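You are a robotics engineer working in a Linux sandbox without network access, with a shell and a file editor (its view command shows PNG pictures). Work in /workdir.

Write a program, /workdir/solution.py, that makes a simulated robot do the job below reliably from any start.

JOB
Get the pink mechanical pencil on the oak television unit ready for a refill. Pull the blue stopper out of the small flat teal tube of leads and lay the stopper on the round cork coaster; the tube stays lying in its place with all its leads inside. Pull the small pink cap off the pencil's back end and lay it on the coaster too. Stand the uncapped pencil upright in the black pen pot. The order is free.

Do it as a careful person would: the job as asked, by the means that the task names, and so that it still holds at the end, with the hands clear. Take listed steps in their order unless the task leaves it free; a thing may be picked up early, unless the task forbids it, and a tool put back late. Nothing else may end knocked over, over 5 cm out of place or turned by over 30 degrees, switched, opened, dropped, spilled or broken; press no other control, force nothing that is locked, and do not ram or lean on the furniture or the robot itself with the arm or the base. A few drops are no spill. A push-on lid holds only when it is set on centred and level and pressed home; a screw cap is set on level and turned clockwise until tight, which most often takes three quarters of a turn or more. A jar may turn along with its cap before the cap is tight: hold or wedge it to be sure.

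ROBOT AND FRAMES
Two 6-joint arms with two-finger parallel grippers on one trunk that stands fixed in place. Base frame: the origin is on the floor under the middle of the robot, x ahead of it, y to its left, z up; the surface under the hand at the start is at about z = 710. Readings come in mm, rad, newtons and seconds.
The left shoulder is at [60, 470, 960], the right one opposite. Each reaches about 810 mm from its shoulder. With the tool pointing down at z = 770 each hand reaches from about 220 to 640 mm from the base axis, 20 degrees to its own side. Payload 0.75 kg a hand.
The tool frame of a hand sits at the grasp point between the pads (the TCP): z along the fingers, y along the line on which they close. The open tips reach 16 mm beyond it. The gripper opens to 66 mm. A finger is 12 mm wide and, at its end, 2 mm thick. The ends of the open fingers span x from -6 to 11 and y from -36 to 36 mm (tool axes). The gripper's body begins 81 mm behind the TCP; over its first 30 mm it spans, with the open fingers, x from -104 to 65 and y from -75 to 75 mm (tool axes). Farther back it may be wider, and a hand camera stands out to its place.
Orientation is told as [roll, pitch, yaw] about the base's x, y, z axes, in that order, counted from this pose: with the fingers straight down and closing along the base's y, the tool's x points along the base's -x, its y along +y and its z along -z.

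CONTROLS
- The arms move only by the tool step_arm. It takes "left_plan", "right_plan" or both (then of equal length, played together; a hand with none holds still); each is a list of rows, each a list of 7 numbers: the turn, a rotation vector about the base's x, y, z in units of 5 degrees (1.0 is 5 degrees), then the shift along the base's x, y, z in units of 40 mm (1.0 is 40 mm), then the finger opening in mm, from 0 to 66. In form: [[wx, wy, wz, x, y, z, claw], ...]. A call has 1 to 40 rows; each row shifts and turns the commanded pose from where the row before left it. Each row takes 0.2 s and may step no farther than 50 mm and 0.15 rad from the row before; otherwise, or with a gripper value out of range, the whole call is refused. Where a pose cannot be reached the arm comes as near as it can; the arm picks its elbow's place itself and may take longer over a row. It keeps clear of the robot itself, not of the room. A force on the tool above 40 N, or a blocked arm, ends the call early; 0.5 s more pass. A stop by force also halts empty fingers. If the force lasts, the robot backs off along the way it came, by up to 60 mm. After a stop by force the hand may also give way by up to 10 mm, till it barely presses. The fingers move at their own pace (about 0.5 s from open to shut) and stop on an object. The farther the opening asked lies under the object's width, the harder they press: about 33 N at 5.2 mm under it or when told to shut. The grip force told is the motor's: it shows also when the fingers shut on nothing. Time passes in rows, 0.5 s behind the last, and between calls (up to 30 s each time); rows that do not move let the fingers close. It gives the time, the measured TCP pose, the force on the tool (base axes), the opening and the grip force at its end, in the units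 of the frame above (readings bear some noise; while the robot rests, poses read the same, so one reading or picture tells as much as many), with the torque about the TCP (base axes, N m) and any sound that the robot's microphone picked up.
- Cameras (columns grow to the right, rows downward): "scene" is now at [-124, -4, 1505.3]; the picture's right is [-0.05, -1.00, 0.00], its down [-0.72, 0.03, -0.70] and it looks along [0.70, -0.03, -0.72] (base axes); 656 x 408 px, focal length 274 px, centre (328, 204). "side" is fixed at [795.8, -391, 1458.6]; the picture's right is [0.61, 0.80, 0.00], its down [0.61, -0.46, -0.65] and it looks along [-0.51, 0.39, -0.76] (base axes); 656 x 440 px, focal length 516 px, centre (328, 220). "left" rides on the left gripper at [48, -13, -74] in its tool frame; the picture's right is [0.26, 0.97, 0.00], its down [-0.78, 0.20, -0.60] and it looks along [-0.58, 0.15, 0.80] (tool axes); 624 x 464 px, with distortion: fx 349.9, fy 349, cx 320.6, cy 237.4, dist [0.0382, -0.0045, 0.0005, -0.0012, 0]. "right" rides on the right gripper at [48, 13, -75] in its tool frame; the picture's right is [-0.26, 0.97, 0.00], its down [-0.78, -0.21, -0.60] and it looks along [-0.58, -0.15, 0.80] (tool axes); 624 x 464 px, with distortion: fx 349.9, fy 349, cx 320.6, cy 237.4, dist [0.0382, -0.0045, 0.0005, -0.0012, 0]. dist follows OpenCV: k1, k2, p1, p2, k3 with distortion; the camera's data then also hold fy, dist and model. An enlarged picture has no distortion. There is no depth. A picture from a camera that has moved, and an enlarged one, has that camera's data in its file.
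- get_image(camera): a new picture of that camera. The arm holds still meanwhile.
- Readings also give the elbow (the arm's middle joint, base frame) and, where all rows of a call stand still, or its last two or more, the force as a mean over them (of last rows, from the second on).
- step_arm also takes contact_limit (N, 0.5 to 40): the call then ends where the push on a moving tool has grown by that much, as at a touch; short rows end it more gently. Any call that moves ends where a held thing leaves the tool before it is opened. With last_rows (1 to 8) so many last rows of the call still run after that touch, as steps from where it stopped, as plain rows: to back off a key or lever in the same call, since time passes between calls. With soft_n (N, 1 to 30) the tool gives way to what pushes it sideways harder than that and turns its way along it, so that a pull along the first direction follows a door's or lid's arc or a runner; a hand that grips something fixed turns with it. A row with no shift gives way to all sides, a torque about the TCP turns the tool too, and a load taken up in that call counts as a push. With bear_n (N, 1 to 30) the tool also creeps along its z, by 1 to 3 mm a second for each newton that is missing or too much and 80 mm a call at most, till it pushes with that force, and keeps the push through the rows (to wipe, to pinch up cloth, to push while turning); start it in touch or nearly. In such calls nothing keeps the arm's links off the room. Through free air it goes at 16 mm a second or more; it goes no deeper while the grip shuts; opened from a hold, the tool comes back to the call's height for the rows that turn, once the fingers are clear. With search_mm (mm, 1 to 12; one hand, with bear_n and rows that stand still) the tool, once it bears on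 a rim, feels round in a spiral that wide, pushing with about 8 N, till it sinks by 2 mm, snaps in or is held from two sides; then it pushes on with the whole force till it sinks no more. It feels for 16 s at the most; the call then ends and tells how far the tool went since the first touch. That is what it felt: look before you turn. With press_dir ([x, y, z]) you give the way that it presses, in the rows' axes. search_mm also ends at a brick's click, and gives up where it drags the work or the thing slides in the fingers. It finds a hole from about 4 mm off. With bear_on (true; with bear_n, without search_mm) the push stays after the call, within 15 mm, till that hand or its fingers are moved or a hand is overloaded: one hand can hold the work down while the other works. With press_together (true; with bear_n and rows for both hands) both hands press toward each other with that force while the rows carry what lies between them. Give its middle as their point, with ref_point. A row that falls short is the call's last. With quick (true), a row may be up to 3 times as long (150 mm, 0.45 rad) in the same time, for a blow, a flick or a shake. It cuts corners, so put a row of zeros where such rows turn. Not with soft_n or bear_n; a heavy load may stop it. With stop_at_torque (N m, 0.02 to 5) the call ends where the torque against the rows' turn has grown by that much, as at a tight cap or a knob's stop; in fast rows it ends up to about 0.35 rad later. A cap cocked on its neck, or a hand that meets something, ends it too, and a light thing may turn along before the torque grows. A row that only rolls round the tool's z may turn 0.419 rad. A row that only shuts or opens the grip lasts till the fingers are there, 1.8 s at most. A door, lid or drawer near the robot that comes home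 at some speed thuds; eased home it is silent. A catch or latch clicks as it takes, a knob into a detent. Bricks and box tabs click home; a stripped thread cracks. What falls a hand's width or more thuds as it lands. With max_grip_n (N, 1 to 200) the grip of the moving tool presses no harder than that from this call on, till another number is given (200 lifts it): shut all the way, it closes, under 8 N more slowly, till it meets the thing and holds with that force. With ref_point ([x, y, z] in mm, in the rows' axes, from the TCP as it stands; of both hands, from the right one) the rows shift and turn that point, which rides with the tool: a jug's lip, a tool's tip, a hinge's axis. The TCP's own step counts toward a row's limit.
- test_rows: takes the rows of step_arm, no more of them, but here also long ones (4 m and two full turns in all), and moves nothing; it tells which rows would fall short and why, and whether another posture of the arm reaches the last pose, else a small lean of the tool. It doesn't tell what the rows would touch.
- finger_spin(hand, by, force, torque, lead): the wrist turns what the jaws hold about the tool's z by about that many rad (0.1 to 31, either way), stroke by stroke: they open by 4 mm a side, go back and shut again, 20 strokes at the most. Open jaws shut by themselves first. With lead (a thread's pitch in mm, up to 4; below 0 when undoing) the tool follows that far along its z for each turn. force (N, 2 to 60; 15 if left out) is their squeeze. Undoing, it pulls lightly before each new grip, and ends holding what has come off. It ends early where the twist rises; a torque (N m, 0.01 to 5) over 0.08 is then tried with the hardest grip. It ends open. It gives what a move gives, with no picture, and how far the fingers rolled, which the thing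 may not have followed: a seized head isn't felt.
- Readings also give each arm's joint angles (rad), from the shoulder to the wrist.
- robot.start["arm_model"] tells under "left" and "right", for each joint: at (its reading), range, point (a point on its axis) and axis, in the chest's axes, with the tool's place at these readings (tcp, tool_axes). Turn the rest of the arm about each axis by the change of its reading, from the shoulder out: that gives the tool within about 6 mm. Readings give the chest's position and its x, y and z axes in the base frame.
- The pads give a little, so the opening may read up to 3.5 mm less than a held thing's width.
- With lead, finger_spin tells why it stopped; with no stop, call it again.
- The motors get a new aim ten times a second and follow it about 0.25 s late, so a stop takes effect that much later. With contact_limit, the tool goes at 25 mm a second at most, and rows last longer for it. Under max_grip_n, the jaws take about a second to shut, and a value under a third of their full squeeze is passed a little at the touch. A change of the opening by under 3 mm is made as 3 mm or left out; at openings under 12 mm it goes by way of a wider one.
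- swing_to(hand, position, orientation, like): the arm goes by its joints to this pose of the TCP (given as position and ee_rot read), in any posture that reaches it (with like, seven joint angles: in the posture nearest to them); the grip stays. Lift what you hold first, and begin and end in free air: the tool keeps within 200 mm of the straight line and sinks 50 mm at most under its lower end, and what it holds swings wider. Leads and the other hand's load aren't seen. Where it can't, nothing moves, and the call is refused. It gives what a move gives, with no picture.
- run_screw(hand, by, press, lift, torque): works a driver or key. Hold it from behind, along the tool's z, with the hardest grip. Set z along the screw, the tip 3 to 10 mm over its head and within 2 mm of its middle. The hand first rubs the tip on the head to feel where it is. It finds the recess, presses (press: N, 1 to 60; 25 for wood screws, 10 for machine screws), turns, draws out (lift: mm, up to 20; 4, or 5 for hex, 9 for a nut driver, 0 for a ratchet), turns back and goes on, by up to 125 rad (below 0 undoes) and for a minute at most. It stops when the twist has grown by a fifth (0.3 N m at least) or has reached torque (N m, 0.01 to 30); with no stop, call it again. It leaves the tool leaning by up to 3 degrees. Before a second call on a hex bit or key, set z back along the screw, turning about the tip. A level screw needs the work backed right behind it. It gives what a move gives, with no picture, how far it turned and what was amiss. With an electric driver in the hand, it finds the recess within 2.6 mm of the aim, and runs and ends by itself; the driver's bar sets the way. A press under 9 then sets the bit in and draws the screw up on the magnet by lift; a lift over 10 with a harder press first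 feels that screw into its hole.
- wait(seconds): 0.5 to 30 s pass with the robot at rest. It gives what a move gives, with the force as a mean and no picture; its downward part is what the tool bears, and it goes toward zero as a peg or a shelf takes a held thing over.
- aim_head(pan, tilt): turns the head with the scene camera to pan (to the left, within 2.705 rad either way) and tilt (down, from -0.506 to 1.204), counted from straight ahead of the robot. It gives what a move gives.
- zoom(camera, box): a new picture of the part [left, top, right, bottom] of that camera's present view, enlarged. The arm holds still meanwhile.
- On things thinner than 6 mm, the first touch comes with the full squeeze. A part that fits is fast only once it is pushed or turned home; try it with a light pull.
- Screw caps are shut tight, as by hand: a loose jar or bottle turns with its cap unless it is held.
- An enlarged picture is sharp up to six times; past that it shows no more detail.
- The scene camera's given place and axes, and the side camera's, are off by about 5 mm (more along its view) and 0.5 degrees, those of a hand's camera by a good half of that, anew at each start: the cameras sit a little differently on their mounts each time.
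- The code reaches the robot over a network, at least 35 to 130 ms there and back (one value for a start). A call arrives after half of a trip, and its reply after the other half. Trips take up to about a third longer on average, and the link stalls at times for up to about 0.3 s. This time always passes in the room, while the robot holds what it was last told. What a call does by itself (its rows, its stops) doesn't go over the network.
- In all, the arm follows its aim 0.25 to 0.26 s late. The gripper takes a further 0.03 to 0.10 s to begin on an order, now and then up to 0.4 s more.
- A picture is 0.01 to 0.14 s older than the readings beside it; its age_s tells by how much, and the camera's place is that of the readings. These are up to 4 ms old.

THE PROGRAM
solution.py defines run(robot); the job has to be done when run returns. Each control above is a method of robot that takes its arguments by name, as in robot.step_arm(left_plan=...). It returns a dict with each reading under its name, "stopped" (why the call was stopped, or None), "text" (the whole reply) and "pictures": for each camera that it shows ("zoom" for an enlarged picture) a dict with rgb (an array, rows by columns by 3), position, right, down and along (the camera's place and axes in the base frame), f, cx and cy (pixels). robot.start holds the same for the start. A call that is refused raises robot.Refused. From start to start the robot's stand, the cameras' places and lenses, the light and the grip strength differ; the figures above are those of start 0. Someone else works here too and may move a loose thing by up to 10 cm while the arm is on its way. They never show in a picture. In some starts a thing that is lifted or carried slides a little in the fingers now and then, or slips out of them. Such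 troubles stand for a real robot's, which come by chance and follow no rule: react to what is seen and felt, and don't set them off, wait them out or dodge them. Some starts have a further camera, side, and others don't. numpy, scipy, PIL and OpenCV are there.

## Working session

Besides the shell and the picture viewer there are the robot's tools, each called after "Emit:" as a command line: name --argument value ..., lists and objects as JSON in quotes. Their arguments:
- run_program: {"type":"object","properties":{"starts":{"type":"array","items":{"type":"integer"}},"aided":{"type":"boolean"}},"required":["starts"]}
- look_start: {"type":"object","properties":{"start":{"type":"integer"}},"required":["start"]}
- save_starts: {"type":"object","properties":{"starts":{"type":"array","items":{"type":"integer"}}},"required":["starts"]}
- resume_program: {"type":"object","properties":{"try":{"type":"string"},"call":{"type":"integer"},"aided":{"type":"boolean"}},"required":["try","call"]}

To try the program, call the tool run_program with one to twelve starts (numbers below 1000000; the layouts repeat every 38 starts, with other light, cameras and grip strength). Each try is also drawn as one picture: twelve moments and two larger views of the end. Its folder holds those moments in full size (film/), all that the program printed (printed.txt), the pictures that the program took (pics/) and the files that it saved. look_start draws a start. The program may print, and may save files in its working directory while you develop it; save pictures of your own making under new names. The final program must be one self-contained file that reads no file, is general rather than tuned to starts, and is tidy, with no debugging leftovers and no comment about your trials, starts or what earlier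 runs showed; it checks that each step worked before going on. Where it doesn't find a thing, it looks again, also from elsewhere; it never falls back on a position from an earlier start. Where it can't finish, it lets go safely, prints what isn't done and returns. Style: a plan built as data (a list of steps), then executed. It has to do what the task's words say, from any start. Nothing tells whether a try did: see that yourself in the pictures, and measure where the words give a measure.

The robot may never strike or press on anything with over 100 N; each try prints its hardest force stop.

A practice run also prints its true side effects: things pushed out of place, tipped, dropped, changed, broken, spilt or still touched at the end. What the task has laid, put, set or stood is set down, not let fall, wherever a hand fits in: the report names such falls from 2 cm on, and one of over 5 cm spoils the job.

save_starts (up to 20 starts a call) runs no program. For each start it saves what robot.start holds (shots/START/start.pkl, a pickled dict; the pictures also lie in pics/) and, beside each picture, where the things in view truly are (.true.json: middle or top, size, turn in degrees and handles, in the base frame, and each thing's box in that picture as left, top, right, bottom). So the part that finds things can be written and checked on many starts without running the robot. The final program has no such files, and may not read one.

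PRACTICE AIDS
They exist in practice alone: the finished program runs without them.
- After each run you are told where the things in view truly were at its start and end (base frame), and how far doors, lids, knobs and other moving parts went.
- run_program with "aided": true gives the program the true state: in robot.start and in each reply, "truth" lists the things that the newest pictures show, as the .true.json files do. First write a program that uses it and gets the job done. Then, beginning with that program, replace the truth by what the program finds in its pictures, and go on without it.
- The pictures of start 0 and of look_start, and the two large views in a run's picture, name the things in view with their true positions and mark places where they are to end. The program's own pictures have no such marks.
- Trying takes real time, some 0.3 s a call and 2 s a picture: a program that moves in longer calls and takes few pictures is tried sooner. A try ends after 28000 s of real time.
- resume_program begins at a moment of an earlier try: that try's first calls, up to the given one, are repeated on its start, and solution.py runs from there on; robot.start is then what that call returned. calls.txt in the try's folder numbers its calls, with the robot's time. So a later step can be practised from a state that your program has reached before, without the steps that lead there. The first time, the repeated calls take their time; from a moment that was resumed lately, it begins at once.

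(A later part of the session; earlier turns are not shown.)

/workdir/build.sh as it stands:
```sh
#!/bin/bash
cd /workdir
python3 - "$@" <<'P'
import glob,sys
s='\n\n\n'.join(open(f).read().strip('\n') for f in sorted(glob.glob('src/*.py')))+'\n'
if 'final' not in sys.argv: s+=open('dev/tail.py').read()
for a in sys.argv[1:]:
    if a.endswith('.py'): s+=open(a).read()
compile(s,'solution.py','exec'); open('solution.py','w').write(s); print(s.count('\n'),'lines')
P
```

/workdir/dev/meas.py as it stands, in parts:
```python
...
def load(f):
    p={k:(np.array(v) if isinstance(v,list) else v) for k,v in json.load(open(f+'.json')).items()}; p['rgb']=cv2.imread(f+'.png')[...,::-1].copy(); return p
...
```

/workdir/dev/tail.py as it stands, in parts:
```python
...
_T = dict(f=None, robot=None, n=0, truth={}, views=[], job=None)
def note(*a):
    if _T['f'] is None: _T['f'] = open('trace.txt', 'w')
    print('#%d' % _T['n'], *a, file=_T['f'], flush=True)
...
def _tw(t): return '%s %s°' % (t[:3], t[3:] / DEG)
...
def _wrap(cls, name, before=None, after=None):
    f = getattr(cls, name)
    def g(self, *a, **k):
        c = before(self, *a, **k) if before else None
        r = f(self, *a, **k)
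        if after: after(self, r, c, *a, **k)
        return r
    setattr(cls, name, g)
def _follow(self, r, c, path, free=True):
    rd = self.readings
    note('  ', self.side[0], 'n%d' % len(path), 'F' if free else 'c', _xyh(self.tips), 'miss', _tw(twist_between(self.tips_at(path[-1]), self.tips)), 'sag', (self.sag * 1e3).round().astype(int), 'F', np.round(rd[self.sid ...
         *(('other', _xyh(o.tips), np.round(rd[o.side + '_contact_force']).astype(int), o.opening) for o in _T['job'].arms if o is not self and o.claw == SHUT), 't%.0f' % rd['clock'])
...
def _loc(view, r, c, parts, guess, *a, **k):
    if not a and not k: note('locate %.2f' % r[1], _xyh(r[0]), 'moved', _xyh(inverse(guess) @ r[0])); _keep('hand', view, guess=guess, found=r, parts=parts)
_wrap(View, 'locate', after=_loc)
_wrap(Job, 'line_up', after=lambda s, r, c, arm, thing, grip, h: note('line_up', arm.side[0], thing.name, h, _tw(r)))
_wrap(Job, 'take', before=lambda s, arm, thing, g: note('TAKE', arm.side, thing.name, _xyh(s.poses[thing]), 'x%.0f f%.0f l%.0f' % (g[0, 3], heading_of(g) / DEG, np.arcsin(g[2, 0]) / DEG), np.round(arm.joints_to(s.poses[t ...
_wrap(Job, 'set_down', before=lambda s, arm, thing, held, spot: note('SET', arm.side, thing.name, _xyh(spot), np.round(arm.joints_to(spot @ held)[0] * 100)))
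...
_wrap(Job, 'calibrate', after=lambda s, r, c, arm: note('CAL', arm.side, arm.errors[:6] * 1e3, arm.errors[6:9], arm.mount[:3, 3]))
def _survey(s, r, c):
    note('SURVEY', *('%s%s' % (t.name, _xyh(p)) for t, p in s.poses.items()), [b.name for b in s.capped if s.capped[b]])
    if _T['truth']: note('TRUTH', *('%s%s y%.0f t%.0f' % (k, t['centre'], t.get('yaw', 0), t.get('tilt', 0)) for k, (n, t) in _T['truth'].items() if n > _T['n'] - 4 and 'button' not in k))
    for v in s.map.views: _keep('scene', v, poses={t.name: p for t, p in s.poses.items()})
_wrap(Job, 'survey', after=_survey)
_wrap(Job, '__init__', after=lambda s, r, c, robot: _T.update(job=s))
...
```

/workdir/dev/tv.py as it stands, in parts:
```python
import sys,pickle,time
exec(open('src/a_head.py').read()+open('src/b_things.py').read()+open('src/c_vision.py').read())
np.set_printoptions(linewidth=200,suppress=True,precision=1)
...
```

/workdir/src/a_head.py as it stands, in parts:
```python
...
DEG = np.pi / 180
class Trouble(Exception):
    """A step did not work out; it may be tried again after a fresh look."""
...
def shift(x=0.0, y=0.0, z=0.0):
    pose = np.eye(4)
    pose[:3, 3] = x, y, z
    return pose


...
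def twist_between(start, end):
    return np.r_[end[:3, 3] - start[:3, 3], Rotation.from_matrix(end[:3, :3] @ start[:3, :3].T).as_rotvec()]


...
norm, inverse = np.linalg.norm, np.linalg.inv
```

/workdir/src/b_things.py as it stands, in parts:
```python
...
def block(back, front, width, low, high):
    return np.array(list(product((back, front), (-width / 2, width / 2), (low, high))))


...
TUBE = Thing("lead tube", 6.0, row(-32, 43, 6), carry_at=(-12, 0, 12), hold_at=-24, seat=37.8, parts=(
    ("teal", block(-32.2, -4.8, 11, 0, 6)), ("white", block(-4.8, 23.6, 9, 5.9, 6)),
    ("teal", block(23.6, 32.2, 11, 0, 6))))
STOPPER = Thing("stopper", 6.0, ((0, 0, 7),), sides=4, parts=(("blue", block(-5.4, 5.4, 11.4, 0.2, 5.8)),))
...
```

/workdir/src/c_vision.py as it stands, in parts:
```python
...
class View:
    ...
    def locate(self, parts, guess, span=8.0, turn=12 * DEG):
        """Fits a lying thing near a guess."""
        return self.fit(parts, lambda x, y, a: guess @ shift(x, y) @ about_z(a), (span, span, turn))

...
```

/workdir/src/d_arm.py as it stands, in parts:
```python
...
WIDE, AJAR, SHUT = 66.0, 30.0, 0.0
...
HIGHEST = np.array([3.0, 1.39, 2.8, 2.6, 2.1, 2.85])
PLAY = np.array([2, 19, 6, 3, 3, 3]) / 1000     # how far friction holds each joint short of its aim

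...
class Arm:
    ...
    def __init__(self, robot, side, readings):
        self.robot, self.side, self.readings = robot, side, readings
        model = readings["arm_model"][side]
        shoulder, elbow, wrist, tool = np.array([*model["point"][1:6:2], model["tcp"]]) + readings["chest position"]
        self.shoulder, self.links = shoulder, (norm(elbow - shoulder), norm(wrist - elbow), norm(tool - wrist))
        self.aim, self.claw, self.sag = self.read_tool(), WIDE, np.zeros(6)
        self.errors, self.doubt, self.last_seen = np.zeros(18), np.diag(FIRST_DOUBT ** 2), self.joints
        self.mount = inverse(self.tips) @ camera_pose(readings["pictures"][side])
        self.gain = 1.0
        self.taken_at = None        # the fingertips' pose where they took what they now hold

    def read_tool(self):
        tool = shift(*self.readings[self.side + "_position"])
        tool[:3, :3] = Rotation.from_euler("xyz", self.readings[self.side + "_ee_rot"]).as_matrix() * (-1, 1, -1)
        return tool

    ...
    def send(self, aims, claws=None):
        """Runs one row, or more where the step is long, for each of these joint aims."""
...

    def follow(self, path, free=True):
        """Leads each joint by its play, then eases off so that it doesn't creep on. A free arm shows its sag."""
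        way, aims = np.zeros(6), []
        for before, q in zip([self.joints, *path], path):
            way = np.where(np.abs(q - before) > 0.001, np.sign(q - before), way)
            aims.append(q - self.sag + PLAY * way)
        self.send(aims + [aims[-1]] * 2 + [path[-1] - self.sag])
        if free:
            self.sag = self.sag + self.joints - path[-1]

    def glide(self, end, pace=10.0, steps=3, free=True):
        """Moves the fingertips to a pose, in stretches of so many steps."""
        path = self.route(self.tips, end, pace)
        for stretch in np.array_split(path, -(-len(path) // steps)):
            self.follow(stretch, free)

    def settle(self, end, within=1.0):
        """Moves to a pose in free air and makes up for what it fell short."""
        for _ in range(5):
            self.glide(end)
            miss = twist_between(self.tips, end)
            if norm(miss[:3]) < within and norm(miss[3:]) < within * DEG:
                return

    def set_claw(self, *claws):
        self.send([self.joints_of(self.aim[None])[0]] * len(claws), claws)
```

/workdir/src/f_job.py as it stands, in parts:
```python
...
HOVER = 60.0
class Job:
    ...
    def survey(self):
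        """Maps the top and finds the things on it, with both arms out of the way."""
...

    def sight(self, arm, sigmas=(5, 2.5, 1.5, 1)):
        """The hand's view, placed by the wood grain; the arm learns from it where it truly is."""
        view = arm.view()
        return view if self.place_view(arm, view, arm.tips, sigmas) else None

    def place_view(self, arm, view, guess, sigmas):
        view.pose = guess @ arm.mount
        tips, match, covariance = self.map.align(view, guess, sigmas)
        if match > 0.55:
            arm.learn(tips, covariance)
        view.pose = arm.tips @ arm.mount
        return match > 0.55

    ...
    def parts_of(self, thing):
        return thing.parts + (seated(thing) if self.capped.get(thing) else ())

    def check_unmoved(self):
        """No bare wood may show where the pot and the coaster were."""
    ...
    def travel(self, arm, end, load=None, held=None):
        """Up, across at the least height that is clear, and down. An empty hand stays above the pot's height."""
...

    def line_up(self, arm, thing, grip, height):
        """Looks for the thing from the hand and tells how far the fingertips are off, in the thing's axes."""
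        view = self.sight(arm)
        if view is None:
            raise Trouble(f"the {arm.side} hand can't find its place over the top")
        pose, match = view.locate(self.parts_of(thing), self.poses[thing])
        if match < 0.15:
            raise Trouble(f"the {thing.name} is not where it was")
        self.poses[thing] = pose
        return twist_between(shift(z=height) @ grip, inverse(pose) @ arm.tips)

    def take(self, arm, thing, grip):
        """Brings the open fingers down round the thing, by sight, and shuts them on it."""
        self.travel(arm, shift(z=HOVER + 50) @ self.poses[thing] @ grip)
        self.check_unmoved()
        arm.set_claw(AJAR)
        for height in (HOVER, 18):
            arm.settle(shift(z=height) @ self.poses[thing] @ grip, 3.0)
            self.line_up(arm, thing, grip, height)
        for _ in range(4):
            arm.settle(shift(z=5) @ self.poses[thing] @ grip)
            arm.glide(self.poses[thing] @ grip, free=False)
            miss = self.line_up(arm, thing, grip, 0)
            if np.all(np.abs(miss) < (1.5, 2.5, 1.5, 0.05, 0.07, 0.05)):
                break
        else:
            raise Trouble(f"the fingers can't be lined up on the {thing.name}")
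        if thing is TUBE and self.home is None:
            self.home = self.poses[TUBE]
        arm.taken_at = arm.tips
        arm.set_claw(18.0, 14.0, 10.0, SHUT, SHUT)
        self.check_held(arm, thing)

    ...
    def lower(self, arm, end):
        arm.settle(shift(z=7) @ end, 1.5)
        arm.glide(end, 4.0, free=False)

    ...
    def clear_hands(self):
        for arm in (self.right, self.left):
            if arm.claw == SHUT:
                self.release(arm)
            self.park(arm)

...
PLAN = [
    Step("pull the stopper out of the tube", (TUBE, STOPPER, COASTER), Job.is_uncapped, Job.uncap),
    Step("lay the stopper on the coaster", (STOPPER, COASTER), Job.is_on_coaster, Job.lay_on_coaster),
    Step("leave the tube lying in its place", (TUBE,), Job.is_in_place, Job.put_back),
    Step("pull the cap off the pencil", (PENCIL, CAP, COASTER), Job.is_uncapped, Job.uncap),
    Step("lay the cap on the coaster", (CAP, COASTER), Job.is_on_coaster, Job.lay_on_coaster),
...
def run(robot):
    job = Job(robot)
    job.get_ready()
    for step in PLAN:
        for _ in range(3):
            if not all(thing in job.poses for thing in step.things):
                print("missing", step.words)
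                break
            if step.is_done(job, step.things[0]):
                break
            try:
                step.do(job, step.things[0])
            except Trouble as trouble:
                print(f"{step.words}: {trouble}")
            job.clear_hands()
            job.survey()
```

View /workdir/dev/s.png

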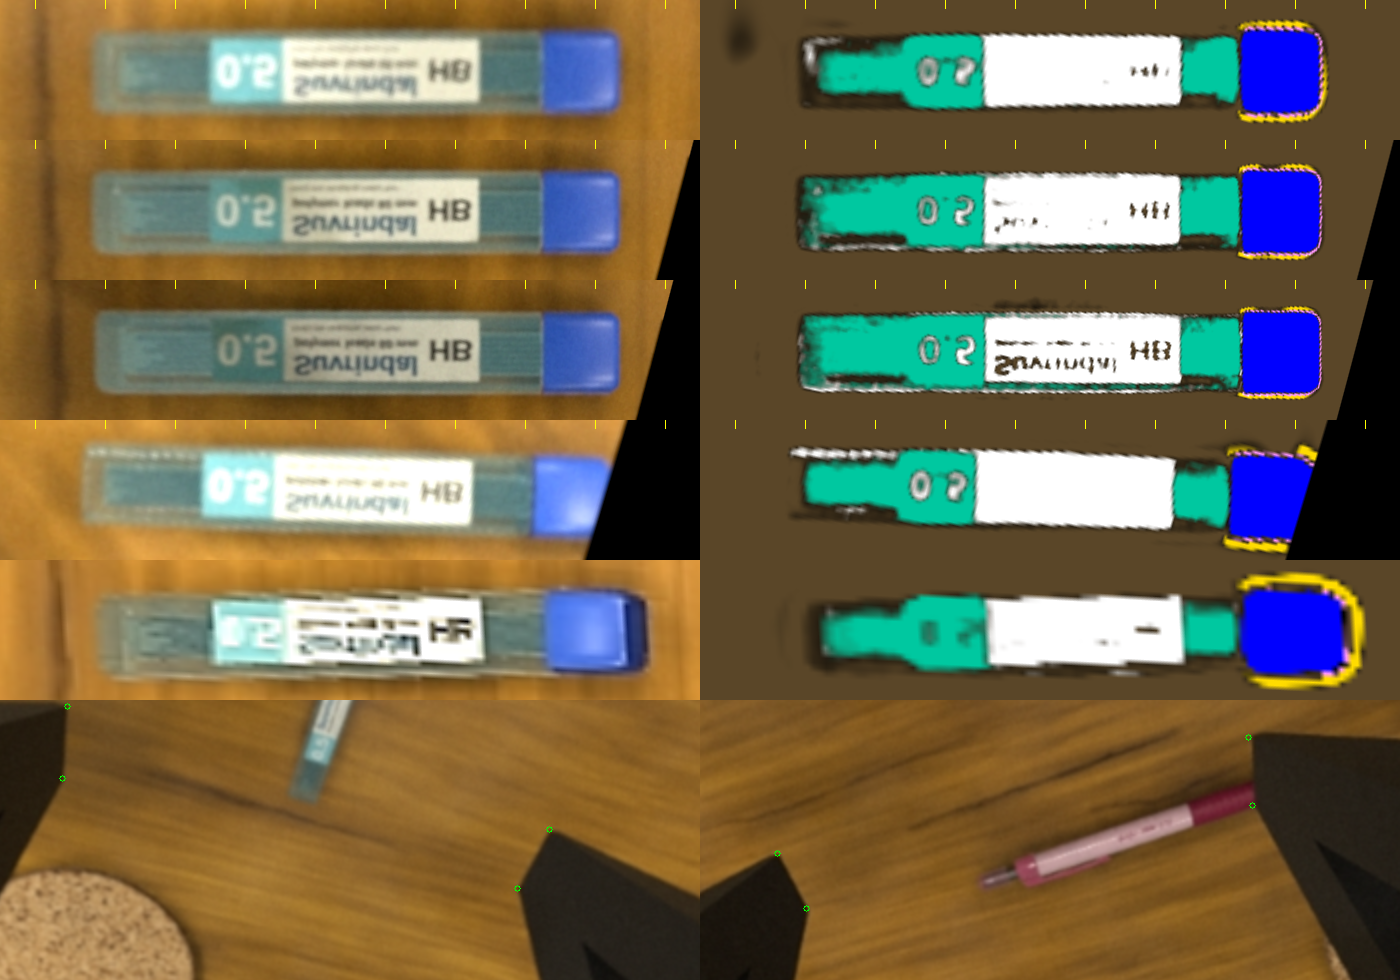

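```bash
cd /workdir; python3 - <<'E'
s=open('src/b_things.py').read()
s=s.replace('''    ("teal", block(-32.2, -4.8, 11, 0, 6)), ("white", block(-4.8, 23.6, 9, 5.9, 6)),
    ("teal", block(23.6, 32.2, 11, 0, 6))))''','''    ("teal", block(-15, -4.5, 9.5, 5.9, 6)), ("teal", block(-28.5, -15, 7, 2, 5)),
    ("white", block(-4.5, 23.5, 9.5, 5.9, 6)), ("teal", block(23.5, 32, 7, 2, 5))))''')
open('src/b_things.py','w').write(s)
s=open('src/d_arm.py').read()
s=s.replace("PLAY = np.array([2, 19, 6, 3, 3, 3]) / 1000 ","PLAY = np.array([2, 23, 7, 3, 4, 3]) / 1000 ")
s=s.replace("self.aim, self.claw, self.sag = self.read_tool(), WIDE, np.zeros(6)","self.aim, self.claw = self.read_tool(), WIDE\n        self.sag, self.play, self.way = np.zeros(6), PLAY, np.zeros(6)")
a=s.index('    def follow('); b=s.index('    def glide')
s=s[:a]+'''    def follow(self, path, free=True):
        """Leads each joint by its play, then eases off so that it doesn't creep on.

        In free air, what a joint falls short is put down to its sag, or to its play if it has just turned back.
        """
        start, way, aims = self.joints, np.zeros(6), []
        for before, q in zip([start, *path], path):
            way = np.where(np.abs(q - before) > 0.001, np.sign(q - before), way)
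            aims.append(q - self.sag + self.play * way)
        self.send(aims + [aims[-1]] * 2 + [path[-1] - self.sag])
        if free:
            miss = self.joints - path[-1]
            turned_back = (way * self.way < 0) & (np.abs(path[-1] - start).max() < 0.05)
            play = np.clip(self.play - 0.35 * miss * way * turned_back, 0.5 * PLAY, 1.5 * PLAY)
            self.sag, self.play = self.sag + miss + (play - self.play) * way, play
        self.way = np.where(way == 0, self.way, way)

'''+s[b:]
open('src/d_arm.py','w').write(s)
s=open('src/f_job.py').read()
a=s.index('    def line_up('); b=s.index('        if thing is TUBE and self.home')
s=s[:a]+'''    def refit(self, view, thing, turn):
        pose, match = view.locate(self.parts_of(thing), self.poses[thing], turn=turn)
        if match < 0.15:
            raise Trouble(f"the {thing.name} is not where it was")
        self.poses[thing] = pose

    def take(self, arm, thing, grip):
        """Brings the open fingers down round the thing, by sight, and shuts them on it."""
        self.travel(arm, shift(z=HOVER + 50) @ self.poses[thing] @ grip)
        self.check_unmoved()
        arm.set_claw(WIDE)
        for height in (HOVER, 25):
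            arm.settle(shift(z=height) @ self.poses[thing] @ grip, 4.0)
            view = arm.view()
            self.place_view(arm, view, arm.tips, (5, 2.5, 1.5, 1))
            self.refit(view, thing, 12 * DEG)
        arm.set_claw(AJAR)
        for _ in range(4):
            arm.glide(shift(z=7) @ self.poses[thing] @ grip)
            arm.settle(self.poses[thing] @ grip, 1.3)
            self.refit(arm.view(), thing, 0.0)
            miss = twist_between(grip, inverse(self.poses[thing]) @ arm.tips)
            if np.all(np.abs(miss) < (1.5, 2.5, 1.5, 0.05, 0.07, 0.05)):
                break
        else:
            raise Trouble(f"the fingers can't be lined up on the {thing.name}")
'''+s[b:]
a=s.index('    def sight('); b=s.index('    def place_view')
s=s[:a]+s[b:]
s=s.replace('''        arm.settle(shift(z=7) @ end, 1.5)
        arm.glide(end, 4.0, free=False)''','''        arm.glide(shift(z=6) @ end)
        arm.settle(end, 1.5)''')
s=s.replace('''            job.clear_hands()
            job.survey()
''','''            job.clear_hands()
            job.survey()
        else:
            if not step.is_done(job, step.things[0]):
                return print("gave up")
''').replace('''                print("missing", step.words)
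                break''','''                return print("missing", step.words)''')
open('src/f_job.py','w').write(s)
s=open('dev/tail.py').read()
s=s.replace('''_wrap(Job, 'line_up', after=lambda s, r, c, arm, thing, grip, h: note('line_up', arm.side[0], thing.name, h, _tw(r)))\n''','')
s=s.replace("if not a and not k: note('locate","if _T.get('refit'): note('locate")
s=s.replace("_wrap(View, 'locate', after=_loc)","""_wrap(View, 'locate', after=_loc)
_wrap(Job, 'refit', before=lambda *a: _T.update(refit=1), after=lambda *a: _T.update(refit=0))
_wrap(Arm, 'send', after=lambda s, r, c, aims, claws=None: _T['views'].append(dict(kind='send', n=_T['n'], side=s.side, aims=np.array(aims), q=s.joints, q0=c, claws=claws)), before=lambda s, *a: s.joints)""")
s=s.replace("(self.sag * 1e3).round().astype(int), ","(self.sag * 1e3).round().astype(int), 'w%.0f' % (self.play[1] * 1e3), ")
s=s.replace("def _survey(s, r, c):\n","def _survey(s, r, c):\n").replace("_wrap(Job, 'survey', after=_survey)","_wrap(Job, 'survey', after=_survey, before=lambda s: _T.update(refit=0))")
open('dev/tail.py','w').write(s)
E
cat > /tmp/half.py <<'E'
_run2 = run
def run(robot):
    if robot.start['left_position'][0] % 1 < 2 and HALF(robot): del PLAN[:3]
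    else: del PLAN[3:]
    _run2(robot)
E
python3 - <<'E'
import pickle
for n in (0,4,2,6): print(n,pickle.load(open(f'/workdir/shots/{n}/start.pkl','rb'))['left_position'])
E
```

```text
0 [337.1, 109.7, 1039.0]
4 [331.9, 123.4, 993.1]
2 [334.1, 117.3, 993.8]
6 [333.1, 121.9, 1032.3]
```

```bash
cd /workdir; cat > /tmp/half.py <<'E'
_run2 = run
def run(robot):
    if robot.start['left_position'][1] > 120: del PLAN[:3]
    else: del PLAN[3:]
    _run2(robot)
E
./build.sh /tmp/half.py
```

```text
1062 lines
```

Emit:
run_program --starts '[0,4,2,6]' --aided true

```text
start 0: the program ran to its end; ended at 336 s after 194 calls; force stops 0; side effects: none; picture: runs/010_start0/film.png
truly, at the start (base frame, mm): lead tube middle [415.0, 120.0, 713.0], turned -90.0 degrees; pink pencil button middle [469.0, -129.0, 715.0], slid to -0.0 (shut 0.0, open 3.0); mechanical pencil middle [470.0, -61.0, 716.0], turned 0.0 degrees; pen pot middle [590.0, -150.0, 759.0], turned -90.0 degrees; lead tube cap middle [380.0, 120.0, 713.0], turned -90.0 degrees; fine pencil lead middle [416.0, 118.0, 712.0], turned -90.0 degrees; coaster middle [560.0, 50.0, 713.0], turned -90.0 degrees; pencil cap middle [469.0, -133.0, 715.0], turned 0.0 degrees
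truly, at the end (base frame, mm): lead tube middle [415.0, 121.0, 713.0], turned -90.0 degrees; pink pencil button middle [469.0, -129.0, 715.0], slid to -0.0 (shut 0.0, open 3.0); mechanical pencil middle [470.0, -61.0, 716.0], turned 0.0 degrees; pen pot middle [590.0, -150.0, 759.0], turned -90.0 degrees; fine pencil lead middle [412.0, 121.0, 712.0], turned -90.0 degrees; fine pencil lead middle [415.0, 122.0, 712.0], turned -90.0 degrees; fine pencil lead middle [411.0, 120.0, 712.0], turned -90.0 degrees; fine pencil lead middle [414.0, 120.0, 712.0], turned -90.0 degrees; fine pencil lead middle [413.0, 119.0, 712.0], turned -90.0 degrees; fine pencil lead middle [415.0, 118.0, 712.0], turned -90.0 degrees; pencil cap middle [469.0, -133.0, 715.0], turned 0.0 degrees
truly, parts that move: pink pencil button slides from 0 (shut) to 3 (open) mm: -0 at the start, -0 to -0 on the way, -0 at the end

start 4: the program ran to its end; ended at 128 s after 82 calls; force stops 3, the hardest at 40 N; side effects: none; picture: runs/010_start4/film.png
truly, at the start (base frame, mm): lead tube middle [415.0, 120.0, 713.0], turned -90.0 degrees; pink pencil button middle [469.0, -129.0, 715.0], slid to -0.0 (shut 0.0, open 3.0); mechanical pencil middle [470.0, -61.0, 716.0], turned 0.0 degrees; pen pot middle [590.0, -150.0, 759.0], turned -90.0 degrees; lead tube cap middle [380.0, 120.0, 713.0], turned -90.0 degrees; coaster middle [560.0, 50.0, 713.0], turned -90.0 degrees
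truly, at the end (base frame, mm): lead tube middle [415.0, 120.0, 713.0], turned -90.0 degrees; pink pencil button middle [469.0, -129.0, 715.0], slid to -0.0 (shut 0.0, open 3.0); mechanical pencil middle [470.0, -61.0, 716.0], turned 0.0 degrees; pen pot middle [590.0, -150.0, 759.0], turned -90.0 degrees; pencil cap middle [469.0, -133.0, 715.0], turned 0.0 degrees; coaster middle [560.0, 50.0, 713.0], turned -90.0 degrees; fine pencil lead middle [416.0, 118.0, 712.0], turned -90.0 degrees; fine pencil lead middle [414.0, 119.0, 712.0], turned -90.0 degrees; fine pencil lead middle [415.0, 120.0, 712.0], turned -90.0 degrees; fine pencil lead middle [412.0, 119.0, 712.0], turned -90.0 degrees; fine pencil lead middle [416.0, 122.0, 712.0], turned -90.0 degrees; fine pencil lead middle [413.0, 121.0, 712.0], turned -90.0 degrees; lead tube cap middle [380.0, 120.0, 713.0], turned -90.0 degrees; paper sheet middle [730.0, -55.0, 710.0], its own corners [[621.0, 91.0, 710.0], [628.0, -206.0, 710.0], [838.0, -200.0, 710.0], [831.0, 97.0, 710.0]], 100% lying open
truly, parts that move: pink pencil button slides from 0 (shut) to 3 (open) mm: -0 at the start, -0 to -0 on the way, -0 at the end
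pull the cap off the pencil: the right arm was stopped: stopped in row 3 (right hand): the force on the tool passed its limit at 40 N (the readings are from after the stop); the commanded pose is now the measured one
pull the cap off the pencil: the right arm was stopped: stopped in row 4 (right hand): the force on the tool passed its limit at 40 N (the readings are from after the stop); the commanded pose is now the measured one
Traceback (most recent call last):
  File "solution.py", line 1049, in run
    try: _run(_R(robot))
         ~~~~^^^^^^^^^^^
  File "solution.py", line 984, in run
    job.clear_hands()
    ~~~~~~~~~~~~~~~^^
  File "solution.py", line 885, in clear_hands
    self.park(arm)
    ~~~~~~~~~^^^^^
  File "solution.py", line 818, in park
    self.travel(arm, lying(300, 380 * np.sign(arm.shoulder[1]), np.pi, TOP + 225) @ DOWN)
    ~~~~~~~~~~~^^^^^^^^^^^^^^^^^^^^^^^^^^^^^^^^^^^^^^^^^^^^^^^^^^^^^^^^^^^^^^^^^^^^^^^^^^
  File "solution.py", line 815, in travel
    arm.glide(pose, *((10.0, 3) if load else (28.0, 12)))
    ~~~~~~~~~^^^^^^^^^^^^^^^^^^^^^^^^^^^^^^^^^^^^^^^^^^^^
  File "solution.py", line 517, in glide
    self.follow(stretch, free)
    ~~~~~~~~~~~^^^^^^^^^^^^^^^
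  File "solution.py", line 1017, in g
    r = f(self, *a, **k)
  File "solution.py", line 505, in follow
    self.send(aims + [aims[-1]] * 2 + [path[-1] - self.sag])
    ~~~~~~~~~^^^^^^^^^^^^^^^^^^^^^^^^^^^^^^^^^^^^^^^^^^^^^^^
  File "solution.py", line 1017, in g
    r = f(self, *a, **k)
  File "solution.py", line 494, in send
    raise Trouble(f"the {self.side} arm was stopped: {self.readings['stopped']}")
<run_path>.Trouble: the right arm was stopped: stopped in row 3 (right hand): the force on the tool passed its limit at 40 N (the readings are from after the stop); the commanded pose is now the measured one

start 2: the program ran to its end; ended at 302 s after 195 calls; force stops 2, the hardest at 40 N; side effects: lead tube was pushed out of place; picture: runs/010_start2/film.png
truly, at the start (base frame, mm): lead tube middle [515.0, 120.0, 713.0], turned -90.0 degrees; mechanical pencil middle [570.0, -61.0, 716.0], turned 0.0 degrees; pen pot middle [690.0, -150.0, 759.0], turned -90.0 degrees; lead tube cap middle [480.0, 120.0, 713.0], turned -90.0 degrees; coaster middle [660.0, 50.0, 713.0], turned -90.0 degrees
truly, at the end (base frame, mm): lead tube middle [432.0, 48.0, 713.0], turned -28.0 degrees; pink pencil button middle [569.0, -129.0, 715.0], slid to -0.0 (shut 0.0, open 3.0); mechanical pencil middle [570.0, -61.0, 716.0], turned 0.0 degrees; pen pot middle [690.0, -150.0, 759.0], turned -90.0 degrees; pencil cap middle [569.0, -133.0, 715.0], turned 0.0 degrees; fine pencil lead middle [431.0, 51.0, 712.0], turned 152.0 degrees
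truly, parts that move: pink pencil button slides from 0 (shut) to 3 (open) mm: -0 at the start, -0 to -0 on the way, -0 at the end
pull the stopper out of the tube: the right arm was stopped: stopped in row 4 (right hand): the force on the tool passed its limit at 40 N (the readings are from after the stop); the commanded pose is now the measured one
pull the stopper out of the tube: the right arm was stopped: stopped in row 3 (right hand): the force on the tool passed its limit at 40 N (the readings are from after the stop); the commanded pose is now the measured one
gave up

start 6: the program ran to its end; ended at 439 s after 281 calls; force stops 0; side effects: none; picture: runs/010_start6/film.png
truly, at the start (base frame, mm): lead tube middle [515.0, 120.0, 713.0], turned -90.0 degrees; pink pencil button middle [569.0, -129.0, 715.0], slid to -0.0 (shut 0.0, open 3.0); mechanical pencil middle [570.0, -61.0, 716.0], turned 0.0 degrees; pen pot middle [690.0, -150.0, 759.0], turned -90.0 degrees; lead tube cap middle [480.0, 120.0, 713.0], turned -90.0 degrees
truly, at the end (base frame, mm): lead tube middle [515.0, 120.0, 713.0], turned -90.0 degrees; pink pencil button middle [728.0, -146.0, 820.0], slid to -0.0 (shut 0.0, open 3.0); mechanical pencil middle [690.0, -151.0, 764.0], turned 83.0 degrees; pen pot middle [690.0, -150.0, 759.0], turned -90.0 degrees; lead tube cap middle [480.0, 120.0, 713.0], turned -90.0 degrees
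truly, parts that move: pink pencil button slides from 0 (shut) to 3 (open) mm: -0 at the start, -0 to -0 on the way, -0 at the end; wood door turns from 0 (shut) to 100 (open) degrees: 0 at the start, 0 to 0 on the way, 0 at the end
pull the cap off the pencil: the right arm was stopped: stopped in row 2 (right hand): the held thing left the tool; the commanded pose is now the measured one
```

```bash
cd /workdir; tail -qn1 runs/010_*/trace.txt
```

```text
#194 real 615 s, cpu 30
#195 real 719 s, cpu 20
#82 real 181 s, cpu 12
#281 real 647 s, cpu 29
```

```bash
cd /workdir; grep -B5 -A3 "STOPPED" runs/010_start4/trace.txt | grep -v "TEXT\|TROUBLE" | cut -c1-190; grep "TAKE\|CAL" runs/010_start4/trace.txt; echo; grep -B5 -A3 "STOPPED" runs/010_start2/trace.txt | grep -v "TEXT\|TROUBLE"| cut -c1-230;  grep "TAKE\|CAL\|SET" runs/010_start2/trace.txt; echo; grep -B14 -A22 PULL runs/010_start0/trace.txt | cut -c1-230
```

```text
#44    r n1 F (484.3,-39.3,713.5,90.5°) miss [ 1.  -0.2  2. ] [-0.  -0.1  0.2]° sag [  8 -17   7 -29  22  21] w22 F [-21 -19  14] o 31.2 t72
#45    r n1 F (484.6,-39.3,713.5,90.2°) miss [ 1.3 -0.2  2. ] [ 0.  -0.1 -0.1]° sag [  6 -19   3 -30  27  22] w22 F [ 7  4 17] o 31.6 t73
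#46 locate 0.80 (483.8,-63.7,710.0,-89.7°) moved (-0.4,0.4,0.0,-0.0°)
#47    r n1 F (484.1,-39.4,713.6,90.2°) miss [ 0.4 -0.7 -4.9] [ 0.1 -0.  -0.1]° sag [  4 -14   5 -26  17  19] w25 F [8 6 9] o 30.8 t75
#48    r n1 F (484.3,-39.3,713.6,90.2°) miss [ 0.7 -0.6  2.1] [ 0.  -0.2 -0.1]° sag [  3 -18  10 -28  16  21] w27 F [12  8 12] o 31.2 t76
#49 STOPPED stopped in row 3 (right hand): the force on the tool passed its limit at 40 N (the readings are from after the stop); the commanded pose is now the measured one
--
#77    r n1 F (483.1,-39.3,715.5,90.6°) miss [-0.4 -0.3 -3. ] [-0.1 -0.   0.3]° sag [  2 -25  17 -29   9  19] w28 F [3 4 0] o 30.0 t120
#78    r n1 F (484.0,-38.7,714.2,90.3°) miss [0.5 0.2 2.7] [-0.2 -0.   0. ]° sag [  3 -26  10 -32  16  23] w29 F [-20 -18   5] o 30.0 t121
#79    r n1 F (483.9,-39.0,713.9,90.4°) miss [0.4 0.  2.3] [0.1 0.  0.2]° sag [  2 -30  10 -30  20  20] w29 F [-22 -20   6] o 30.0 t122
#80 STOPPED stopped in row 4 (right hand): the force on the tool passed its limit at 40 N (the readings are from after the stop); the commanded pose is now the measured one
#81    r n8 F (490.5,-32.3,926.3,91.0°) miss [ 6.2  6.4 -8.7] [-0.3  0.6  0.6]° sag [   1   78 -169  -26  103   23] w29 F [18 16  4] o 30.0 t126
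#82 STOPPED stopped in row 3 (right hand): the force on the tool passed its limit at 40 N (the readings are from after the stop); the commanded pose is now the measured one
#11 CAL left [ 19.6   5.3 -11.9  31.   20.8 -53.4] [ 1.6 -5.6  2.5] [ 45.  -12.2 -87. ]
#17 CAL right [ -2.8  -0.3 -12.2  -3.8  -5.3 -34.7] [ 3.8 -0.3  0.3] [ 45.1  11.4 -90.8]
#20 TAKE right pencil (483.3,-64.0,710.0,-89.5°) x-25 f180 l12 [ 74. 129.  72.  18. 102. 225.]
#57 TAKE right pencil (483.4,-63.9,710.0,-89.6°) x-25 f180 l12 [ 75. 126.  77.  18.  98. 225.]

#115    r n1 c (471.8,49.3,715.9,68.5°) miss [-2.8  4.9  1.1] [ 0.4 -0.2 -0.4]° sag [  7   2 -10 -70  28  69] w17 F [-1  4 -1] o 11.1 ('other', '(494.0,105.1,716.1,-111.9°)', array([-7, -7, -2]), 11.1) t175
#116    r n1 c (468.8,45.8,716.4,68.3°) miss [-4.   6.1  1.6] [ 0.4 -0.3 -0.5]° sag [  7   2 -10 -70  28  69] w17 F [1 7 0] o 11.1 ('other', '(491.5,101.6,716.5,-112.1°)', array([ -4, -10,   0]), 11.1) t177
#117    r n1 c (466.5,42.6,716.7,68.6°) miss [-4.5  7.6  1.9] [ 0.3 -0.3 -0.3]° sag [  7   2 -10 -70  28  69] w17 F [ 6 14 -3] o 11.1 ('other', '(489.2,98.3,716.7,-112.3°)', array([ -4, -12,  -2]), 11.1) t178
#118    r n1 c (464.9,39.5,717.5,68.6°) miss [-4.2  9.1  2.8] [ 0.4 -0.5 -0.4]° sag [  7   2 -10 -70  28  69] w17 F [13 21 -6] o 11.1 ('other', '(487.9,95.4,717.9,-112.4°)', array([ -6, -14,  -1]), 11.1) t180
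#119    r n1 c (462.2,36.2,719.0,69.0°) miss [-5.2 10.5  4.2] [ 0.7 -0.6 -0. ]° sag [  7   2 -10 -70  28  69] w17 F [ 8 19 -4] o 10.8 ('other', '(485.1,91.8,718.3,-112.6°)', array([ -6, -14,  -1]), 11.1) t181
#120 STOPPED stopped in row 4 (right hand): the force on the tool passed its limit at 40 N (the readings are from after the stop); the commanded pose is now the measured one
--
#177    r n1 c (438.4,11.3,718.8,64.0°) miss [-2.9  9.8  4.8] [ 0.9 -0.7  0.2]° sag [  4   3 -12 -27  36  25] w17 F [10 21 -5] o 10.8 ('other', '(466.5,64.8,718.9,-117.2°)', array([ -6, -12,   0]), 11.1) t271
#178    r n1 c (437.6,9.5,719.9,64.1°) miss [-1.5 12.5  5.9] [ 1.1 -1.1  0.2]° sag [  4   3 -12 -27  36  25] w17 F [15 25 -8] o 10.8 ('other', '(465.3,63.0,719.3,-117.2°)', array([ -6, -15,  -2]), 11.1) t272
#179    r n1 c (434.8,5.6,722.9,64.4°) miss [-2.1 13.1  8.9] [ 1.3 -1.3  0.4]° sag [  4   3 -12 -27  36  25] w17 F [ 7 16 -7] o 10.8 ('other', '(462.7,59.6,720.1,-117.4°)', array([ -6, -17,  -1]), 11.1) t274
#180 STOPPED stopped in row 3 (right hand): the force on the tool passed its limit at 40 N (the readings are from after the stop); the commanded pose is now the measured one
#11 CAL left [  7.4  13.8 -28.3 -18.3  -5.2 -19.1] [ 4.6 -6.4  0.7] [ 39.8 -12.6 -91.1]
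#17 CAL right [-27.6  -0.6   1.6 -20.4  14.  -21.3] [ 3.5 -2.1  1.4] [ 41.2  11.3 -91.6]
#20 TAKE left lead tube (534.3,106.2,710.0,-179.9°) x-12 f0 l-12 [-69. 125.  77.  18.  97. -74.]
#36 SET left lead tube (494.3,96.2,710.0,-109.9°) [ -76.  129.   71.   22.  125. -203.]
#64 TAKE left lead tube (494.1,97.0,710.0,-110.4°) x-24 f0 l28 [ -48.  117.  104.  -58.   97. -132.]
#91 TAKE right lead tube (493.8,96.7,710.0,-111.4°) x38 f180 l34 [ 87. 133.  75.  40.  52. 254.]
#135 TAKE left lead tube (472.8,66.9,710.0,-114.2°) x-24 f0 l34 [ -51.  121.  101.  -70.  101. -121.]
#154 TAKE right lead tube (472.6,66.0,710.0,-115.6°) x38 f180 l28 [ 90. 121.  95.  24.  49. 274.]

#76    r n2 F (399.6,100.4,772.4,38.7°) miss [-1.   0.4 -0.9] [0.2 0.1 0.2]° sag [  4  16  -9  20  39 -23] w17 F [-10 -18   0] o 66.0 ('other', '(450.8,137.6,713.5,-141.2°)', array([-2,  2,  0]), 11.0) t135
#77 align cc 0.91
#77 learn r [1.2 0.2 1.4] [-0.2  0.3  0.4]° sd [0.2 0.4 0.2]
#77 locate 0.91 (431.2,123.0,710.0,-141.2°) moved (-0.4,1.1,0.0,0.2°)
#78    r n2 F (402.2,100.6,757.7,38.8°) miss [1.  0.6 1.7] [ 0.3 -0.1 -0.1]° sag [  3  15 -10  18  37 -19] w17 F [-2 -4 -1] o 66.0 ('other', '(450.8,137.6,713.5,-141.2°)', array([0, 1, 2]), 11.0) t137
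#79    r n2 F (401.4,98.3,737.3,38.9°) miss [-0.4 -1.  -0.9] [-0.3  0.2 -0. ]° sag [  3  15  -9  22  41 -23] w17 F [ -4 -12   2] o 66.0 ('other', '(450.8,137.6,713.5,-141.2°)', array([-2,  1,  1]), 11.0) t139
#80 align cc 0.80
#80 learn r [ 0.4 -0.3 -0.2] [-0.1  0.   0.1]° sd [0.3 0.5 0.3]
#80 locate 0.92 (431.0,123.0,710.0,-140.9°) moved (0.1,-0.1,0.0,0.2°)
#81 claw r [30.] -> 30.0 0.0 (401.5,98.2,737.3,39.0°)
#82    r n2 F (402.6,99.4,720.6,39.1°) miss [0.9 0.2 0.4] [-0.  -0.2 -0.1]° sag [  3  16 -12  14  42 -17] w17 F [2 3 1] o 30.0 ('other', '(450.8,137.6,713.5,-141.2°)', array([-1,  0,  1]), 11.0) t142
#83    r n1 F (401.0,99.6,713.1,39.0°) miss [-0.7  0.4 -0.2] [0.  0.2 0.1]° sag [  3  17 -12  20  42 -22] w17 F [ -4 -10   2] o 30.0 ('other', '(450.8,137.6,713.5,-141.2°)', array([-1,  1,  1]), 11.0) t143
#84 locate 0.70 (431.4,123.0,710.0,-140.9°) moved (-0.3,0.2,0.0,0.0°)
#85 claw r [18. 14. 10.  0.  0.] -> 10.9 33.1 (401.5,99.0,713.5,38.9°)
#85 PULL lead tube
#86    r n1 c (398.3,95.6,713.8,38.8°) miss [ 0.7 -0.3  0.3] [ 0.1 -0.1 -0.1]° sag [  3  17 -12  20  42 -22] w17 F [ -3 -10   1] o 10.9 ('other', '(447.7,133.7,713.8,-141.3°)', array([-2, -2,  0]), 11.0) t147
#87    r n1 c (396.3,93.1,714.2,38.8°) miss [2.6 0.3 0.7] [ 0.3 -0.   0.1]° sag [  3  17 -12  20  42 -22] w17 F [4 6 0] o 10.9 ('other', '(445.6,130.9,714.1,-141.5°)', array([-3, -2,  2]), 11.0) t149
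#88    r n1 c (393.7,89.5,714.7,38.5°) miss [ 3.9 -0.1  1.2] [ 0.6 -0.  -0. ]° sag [  3  17 -12  20  42 -22] w17 F [7 9 0] o 10.9 ('other', '(443.1,127.4,714.5,-141.6°)', array([-5, -4,  0]), 11.0) t150
#89    r n1 c (391.0,86.5,715.5,38.4°) miss [5.  0.1 2. ] [ 0.6 -0.2 -0.3]° sag [  3  17 -12  20  42 -22] w17 F [11 17  1] o 10.9 ('other', '(440.4,124.4,715.4,-141.7°)', array([-6, -6,  1]), 11.0) t152
#90    r n1 c (388.4,83.6,715.9,38.5°) miss [6.3 0.4 2.4] [ 0.6 -0.2 -0.1]° sag [  3  17 -12  20  42 -22] w17 F [ 8  7 -5] o 10.9 ('other', '(437.8,121.3,715.2,-142.0°)', array([-7, -8,  1]), 11.0) t153
#91    r n1 c (385.4,80.6,716.7,38.5°) miss [7.3 0.4 3.2] [ 0.8 -0.2 -0.1]° sag [  3  17 -12  20  42 -22] w17 F [11 19 -6] o 10.9 ('other', '(434.9,118.4,716.0,-142.3°)', array([-8, -9,  2]), 11.0) t155
#92 TEXT heard: pop
#92    r n1 c (373.7,76.9,713.5,38.9°) miss [-0.6 -0.1  0. ] [0.1 0.3 0.2]° sag [  3  17 -12  20  42 -22] w17 F [ 6 14 -3] o 10.9 ('other', '(448.1,135.3,713.6,-141.2°)', array([-2, -1,  1]), 11.0) t156
#93 claw l [11.  14.5 18.  23.  28. ] -> 28.3 0.5 (449.9,137.5,713.3,-141.5°)
#94    l n5 F (448.8,137.6,730.4,-141.1°) miss [-1.1  0.  -7.9] [0.2 0.6 0. ]° sag [ -1   0  35   1 -20  -3] w18 F [15 -8 -5] o 28.3 ('other', '(373.4,76.7,713.6,39.0°)', array([ 4,  8, -2]), 10.9) t161
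#95    l n8 F (450.6,137.7,935.1,-140.9°) miss [1.9 0.2 0.1] [0.6 0.1 0. ]° sag [ -1  12  11   8  -5 -13] w18 F [ 2 -1 -2] o 28.3 ('other', '(373.3,76.6,713.5,39.1°)', array([ 2,  6, -2]), 10.9) t164
#96    l n11 F (302.9,376.9,946.4,179.4°) miss [ 2.9 -3.1 11.4] [-1.4 -1.2 -0.6]° sag [  5 -10  -9  -9   9  10] w18 F [ 5 -2  1] o 28.3 ('other', '(373.2,76.5,713.4,39.1°)', array([ 1,  4, -2]), 10.9) t167
#97    l n1 F (297.1,380.6,934.4,-179.8°) miss [-2.9  0.6 -0.6] [0.1 0.5 0.2]° sag [  4 -12  -4 -11  15   8] w19 F [ 0  0 -1] o 28.3 ('other', '(373.3,76.4,713.4,39.1°)', array([ 2,  4, -1]), 10.9) t169
#97 SET right stopper (400.0,60.0,710.0,-150.0°) [ 114.  119.  105.  -79.   54. -199.]
#98    r n2 F (371.4,73.3,723.2,39.3°) miss [-1.8 -3.  -6.8] [-0.7  0.4  0. ]° sag [  3  26 -10  26  44 -27] w17 F [ 0  3 -3] o 10.9 t174
#99    r n3 F (387.6,66.4,729.2,33.7°) miss [-1.   1.   1.9] [0.2 0.4 0.2]° sag [  2  21 -11  50  43 -50] w17 F [-2 -3 -2] o 10.9 t176
#100    r n2 F (400.8,61.3,733.9,29.9°) miss [0.8 1.3 3.9] [ 0.7 -0.3  0.2]° sag [  1  12  -3  38  32 -39] w17 F [-2 -3  1] o 10.9 t177
#102    r n2 F (401.0,59.7,718.6,29.9°) miss [ 1.  -0.3 -0.7] [ 0.  -0.2 -0.1]° sag [  1  15  -4  30  31 -32] w17 F [ 1 -1 -2] o 10.9 t179
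#103    r n1 F (398.9,60.9,714.5,30.0°) miss [-1.1  0.9  1.2] [-0.   0.3  0. ]° sag [  2  13  -7  45  34 -44] w17 F [-2 -5  0] o 10.9 t181
#104    r n1 F (400.0,60.5,713.6,30.0°) miss [0.  0.5 0.3] [ 0.1 -0.1  0.1]° sag [  2  13  -7  43  33 -43] w17 F [ 1  0 -1] o 10.9 t182
#105 claw r [10.9 14.4 17.9 22.9 27.9] -> 27.5 0.0 (401.8,60.2,714.8,30.1°)
#106    r n5 F (401.2,57.1,732.6,30.6°) miss [-0.6 -3.1 -7.2] [-0.7  0.1  0.1]° sag [  2  24  -5  35  33 -39] w17 F [ 2  4 -3] o 27.5 t186
```

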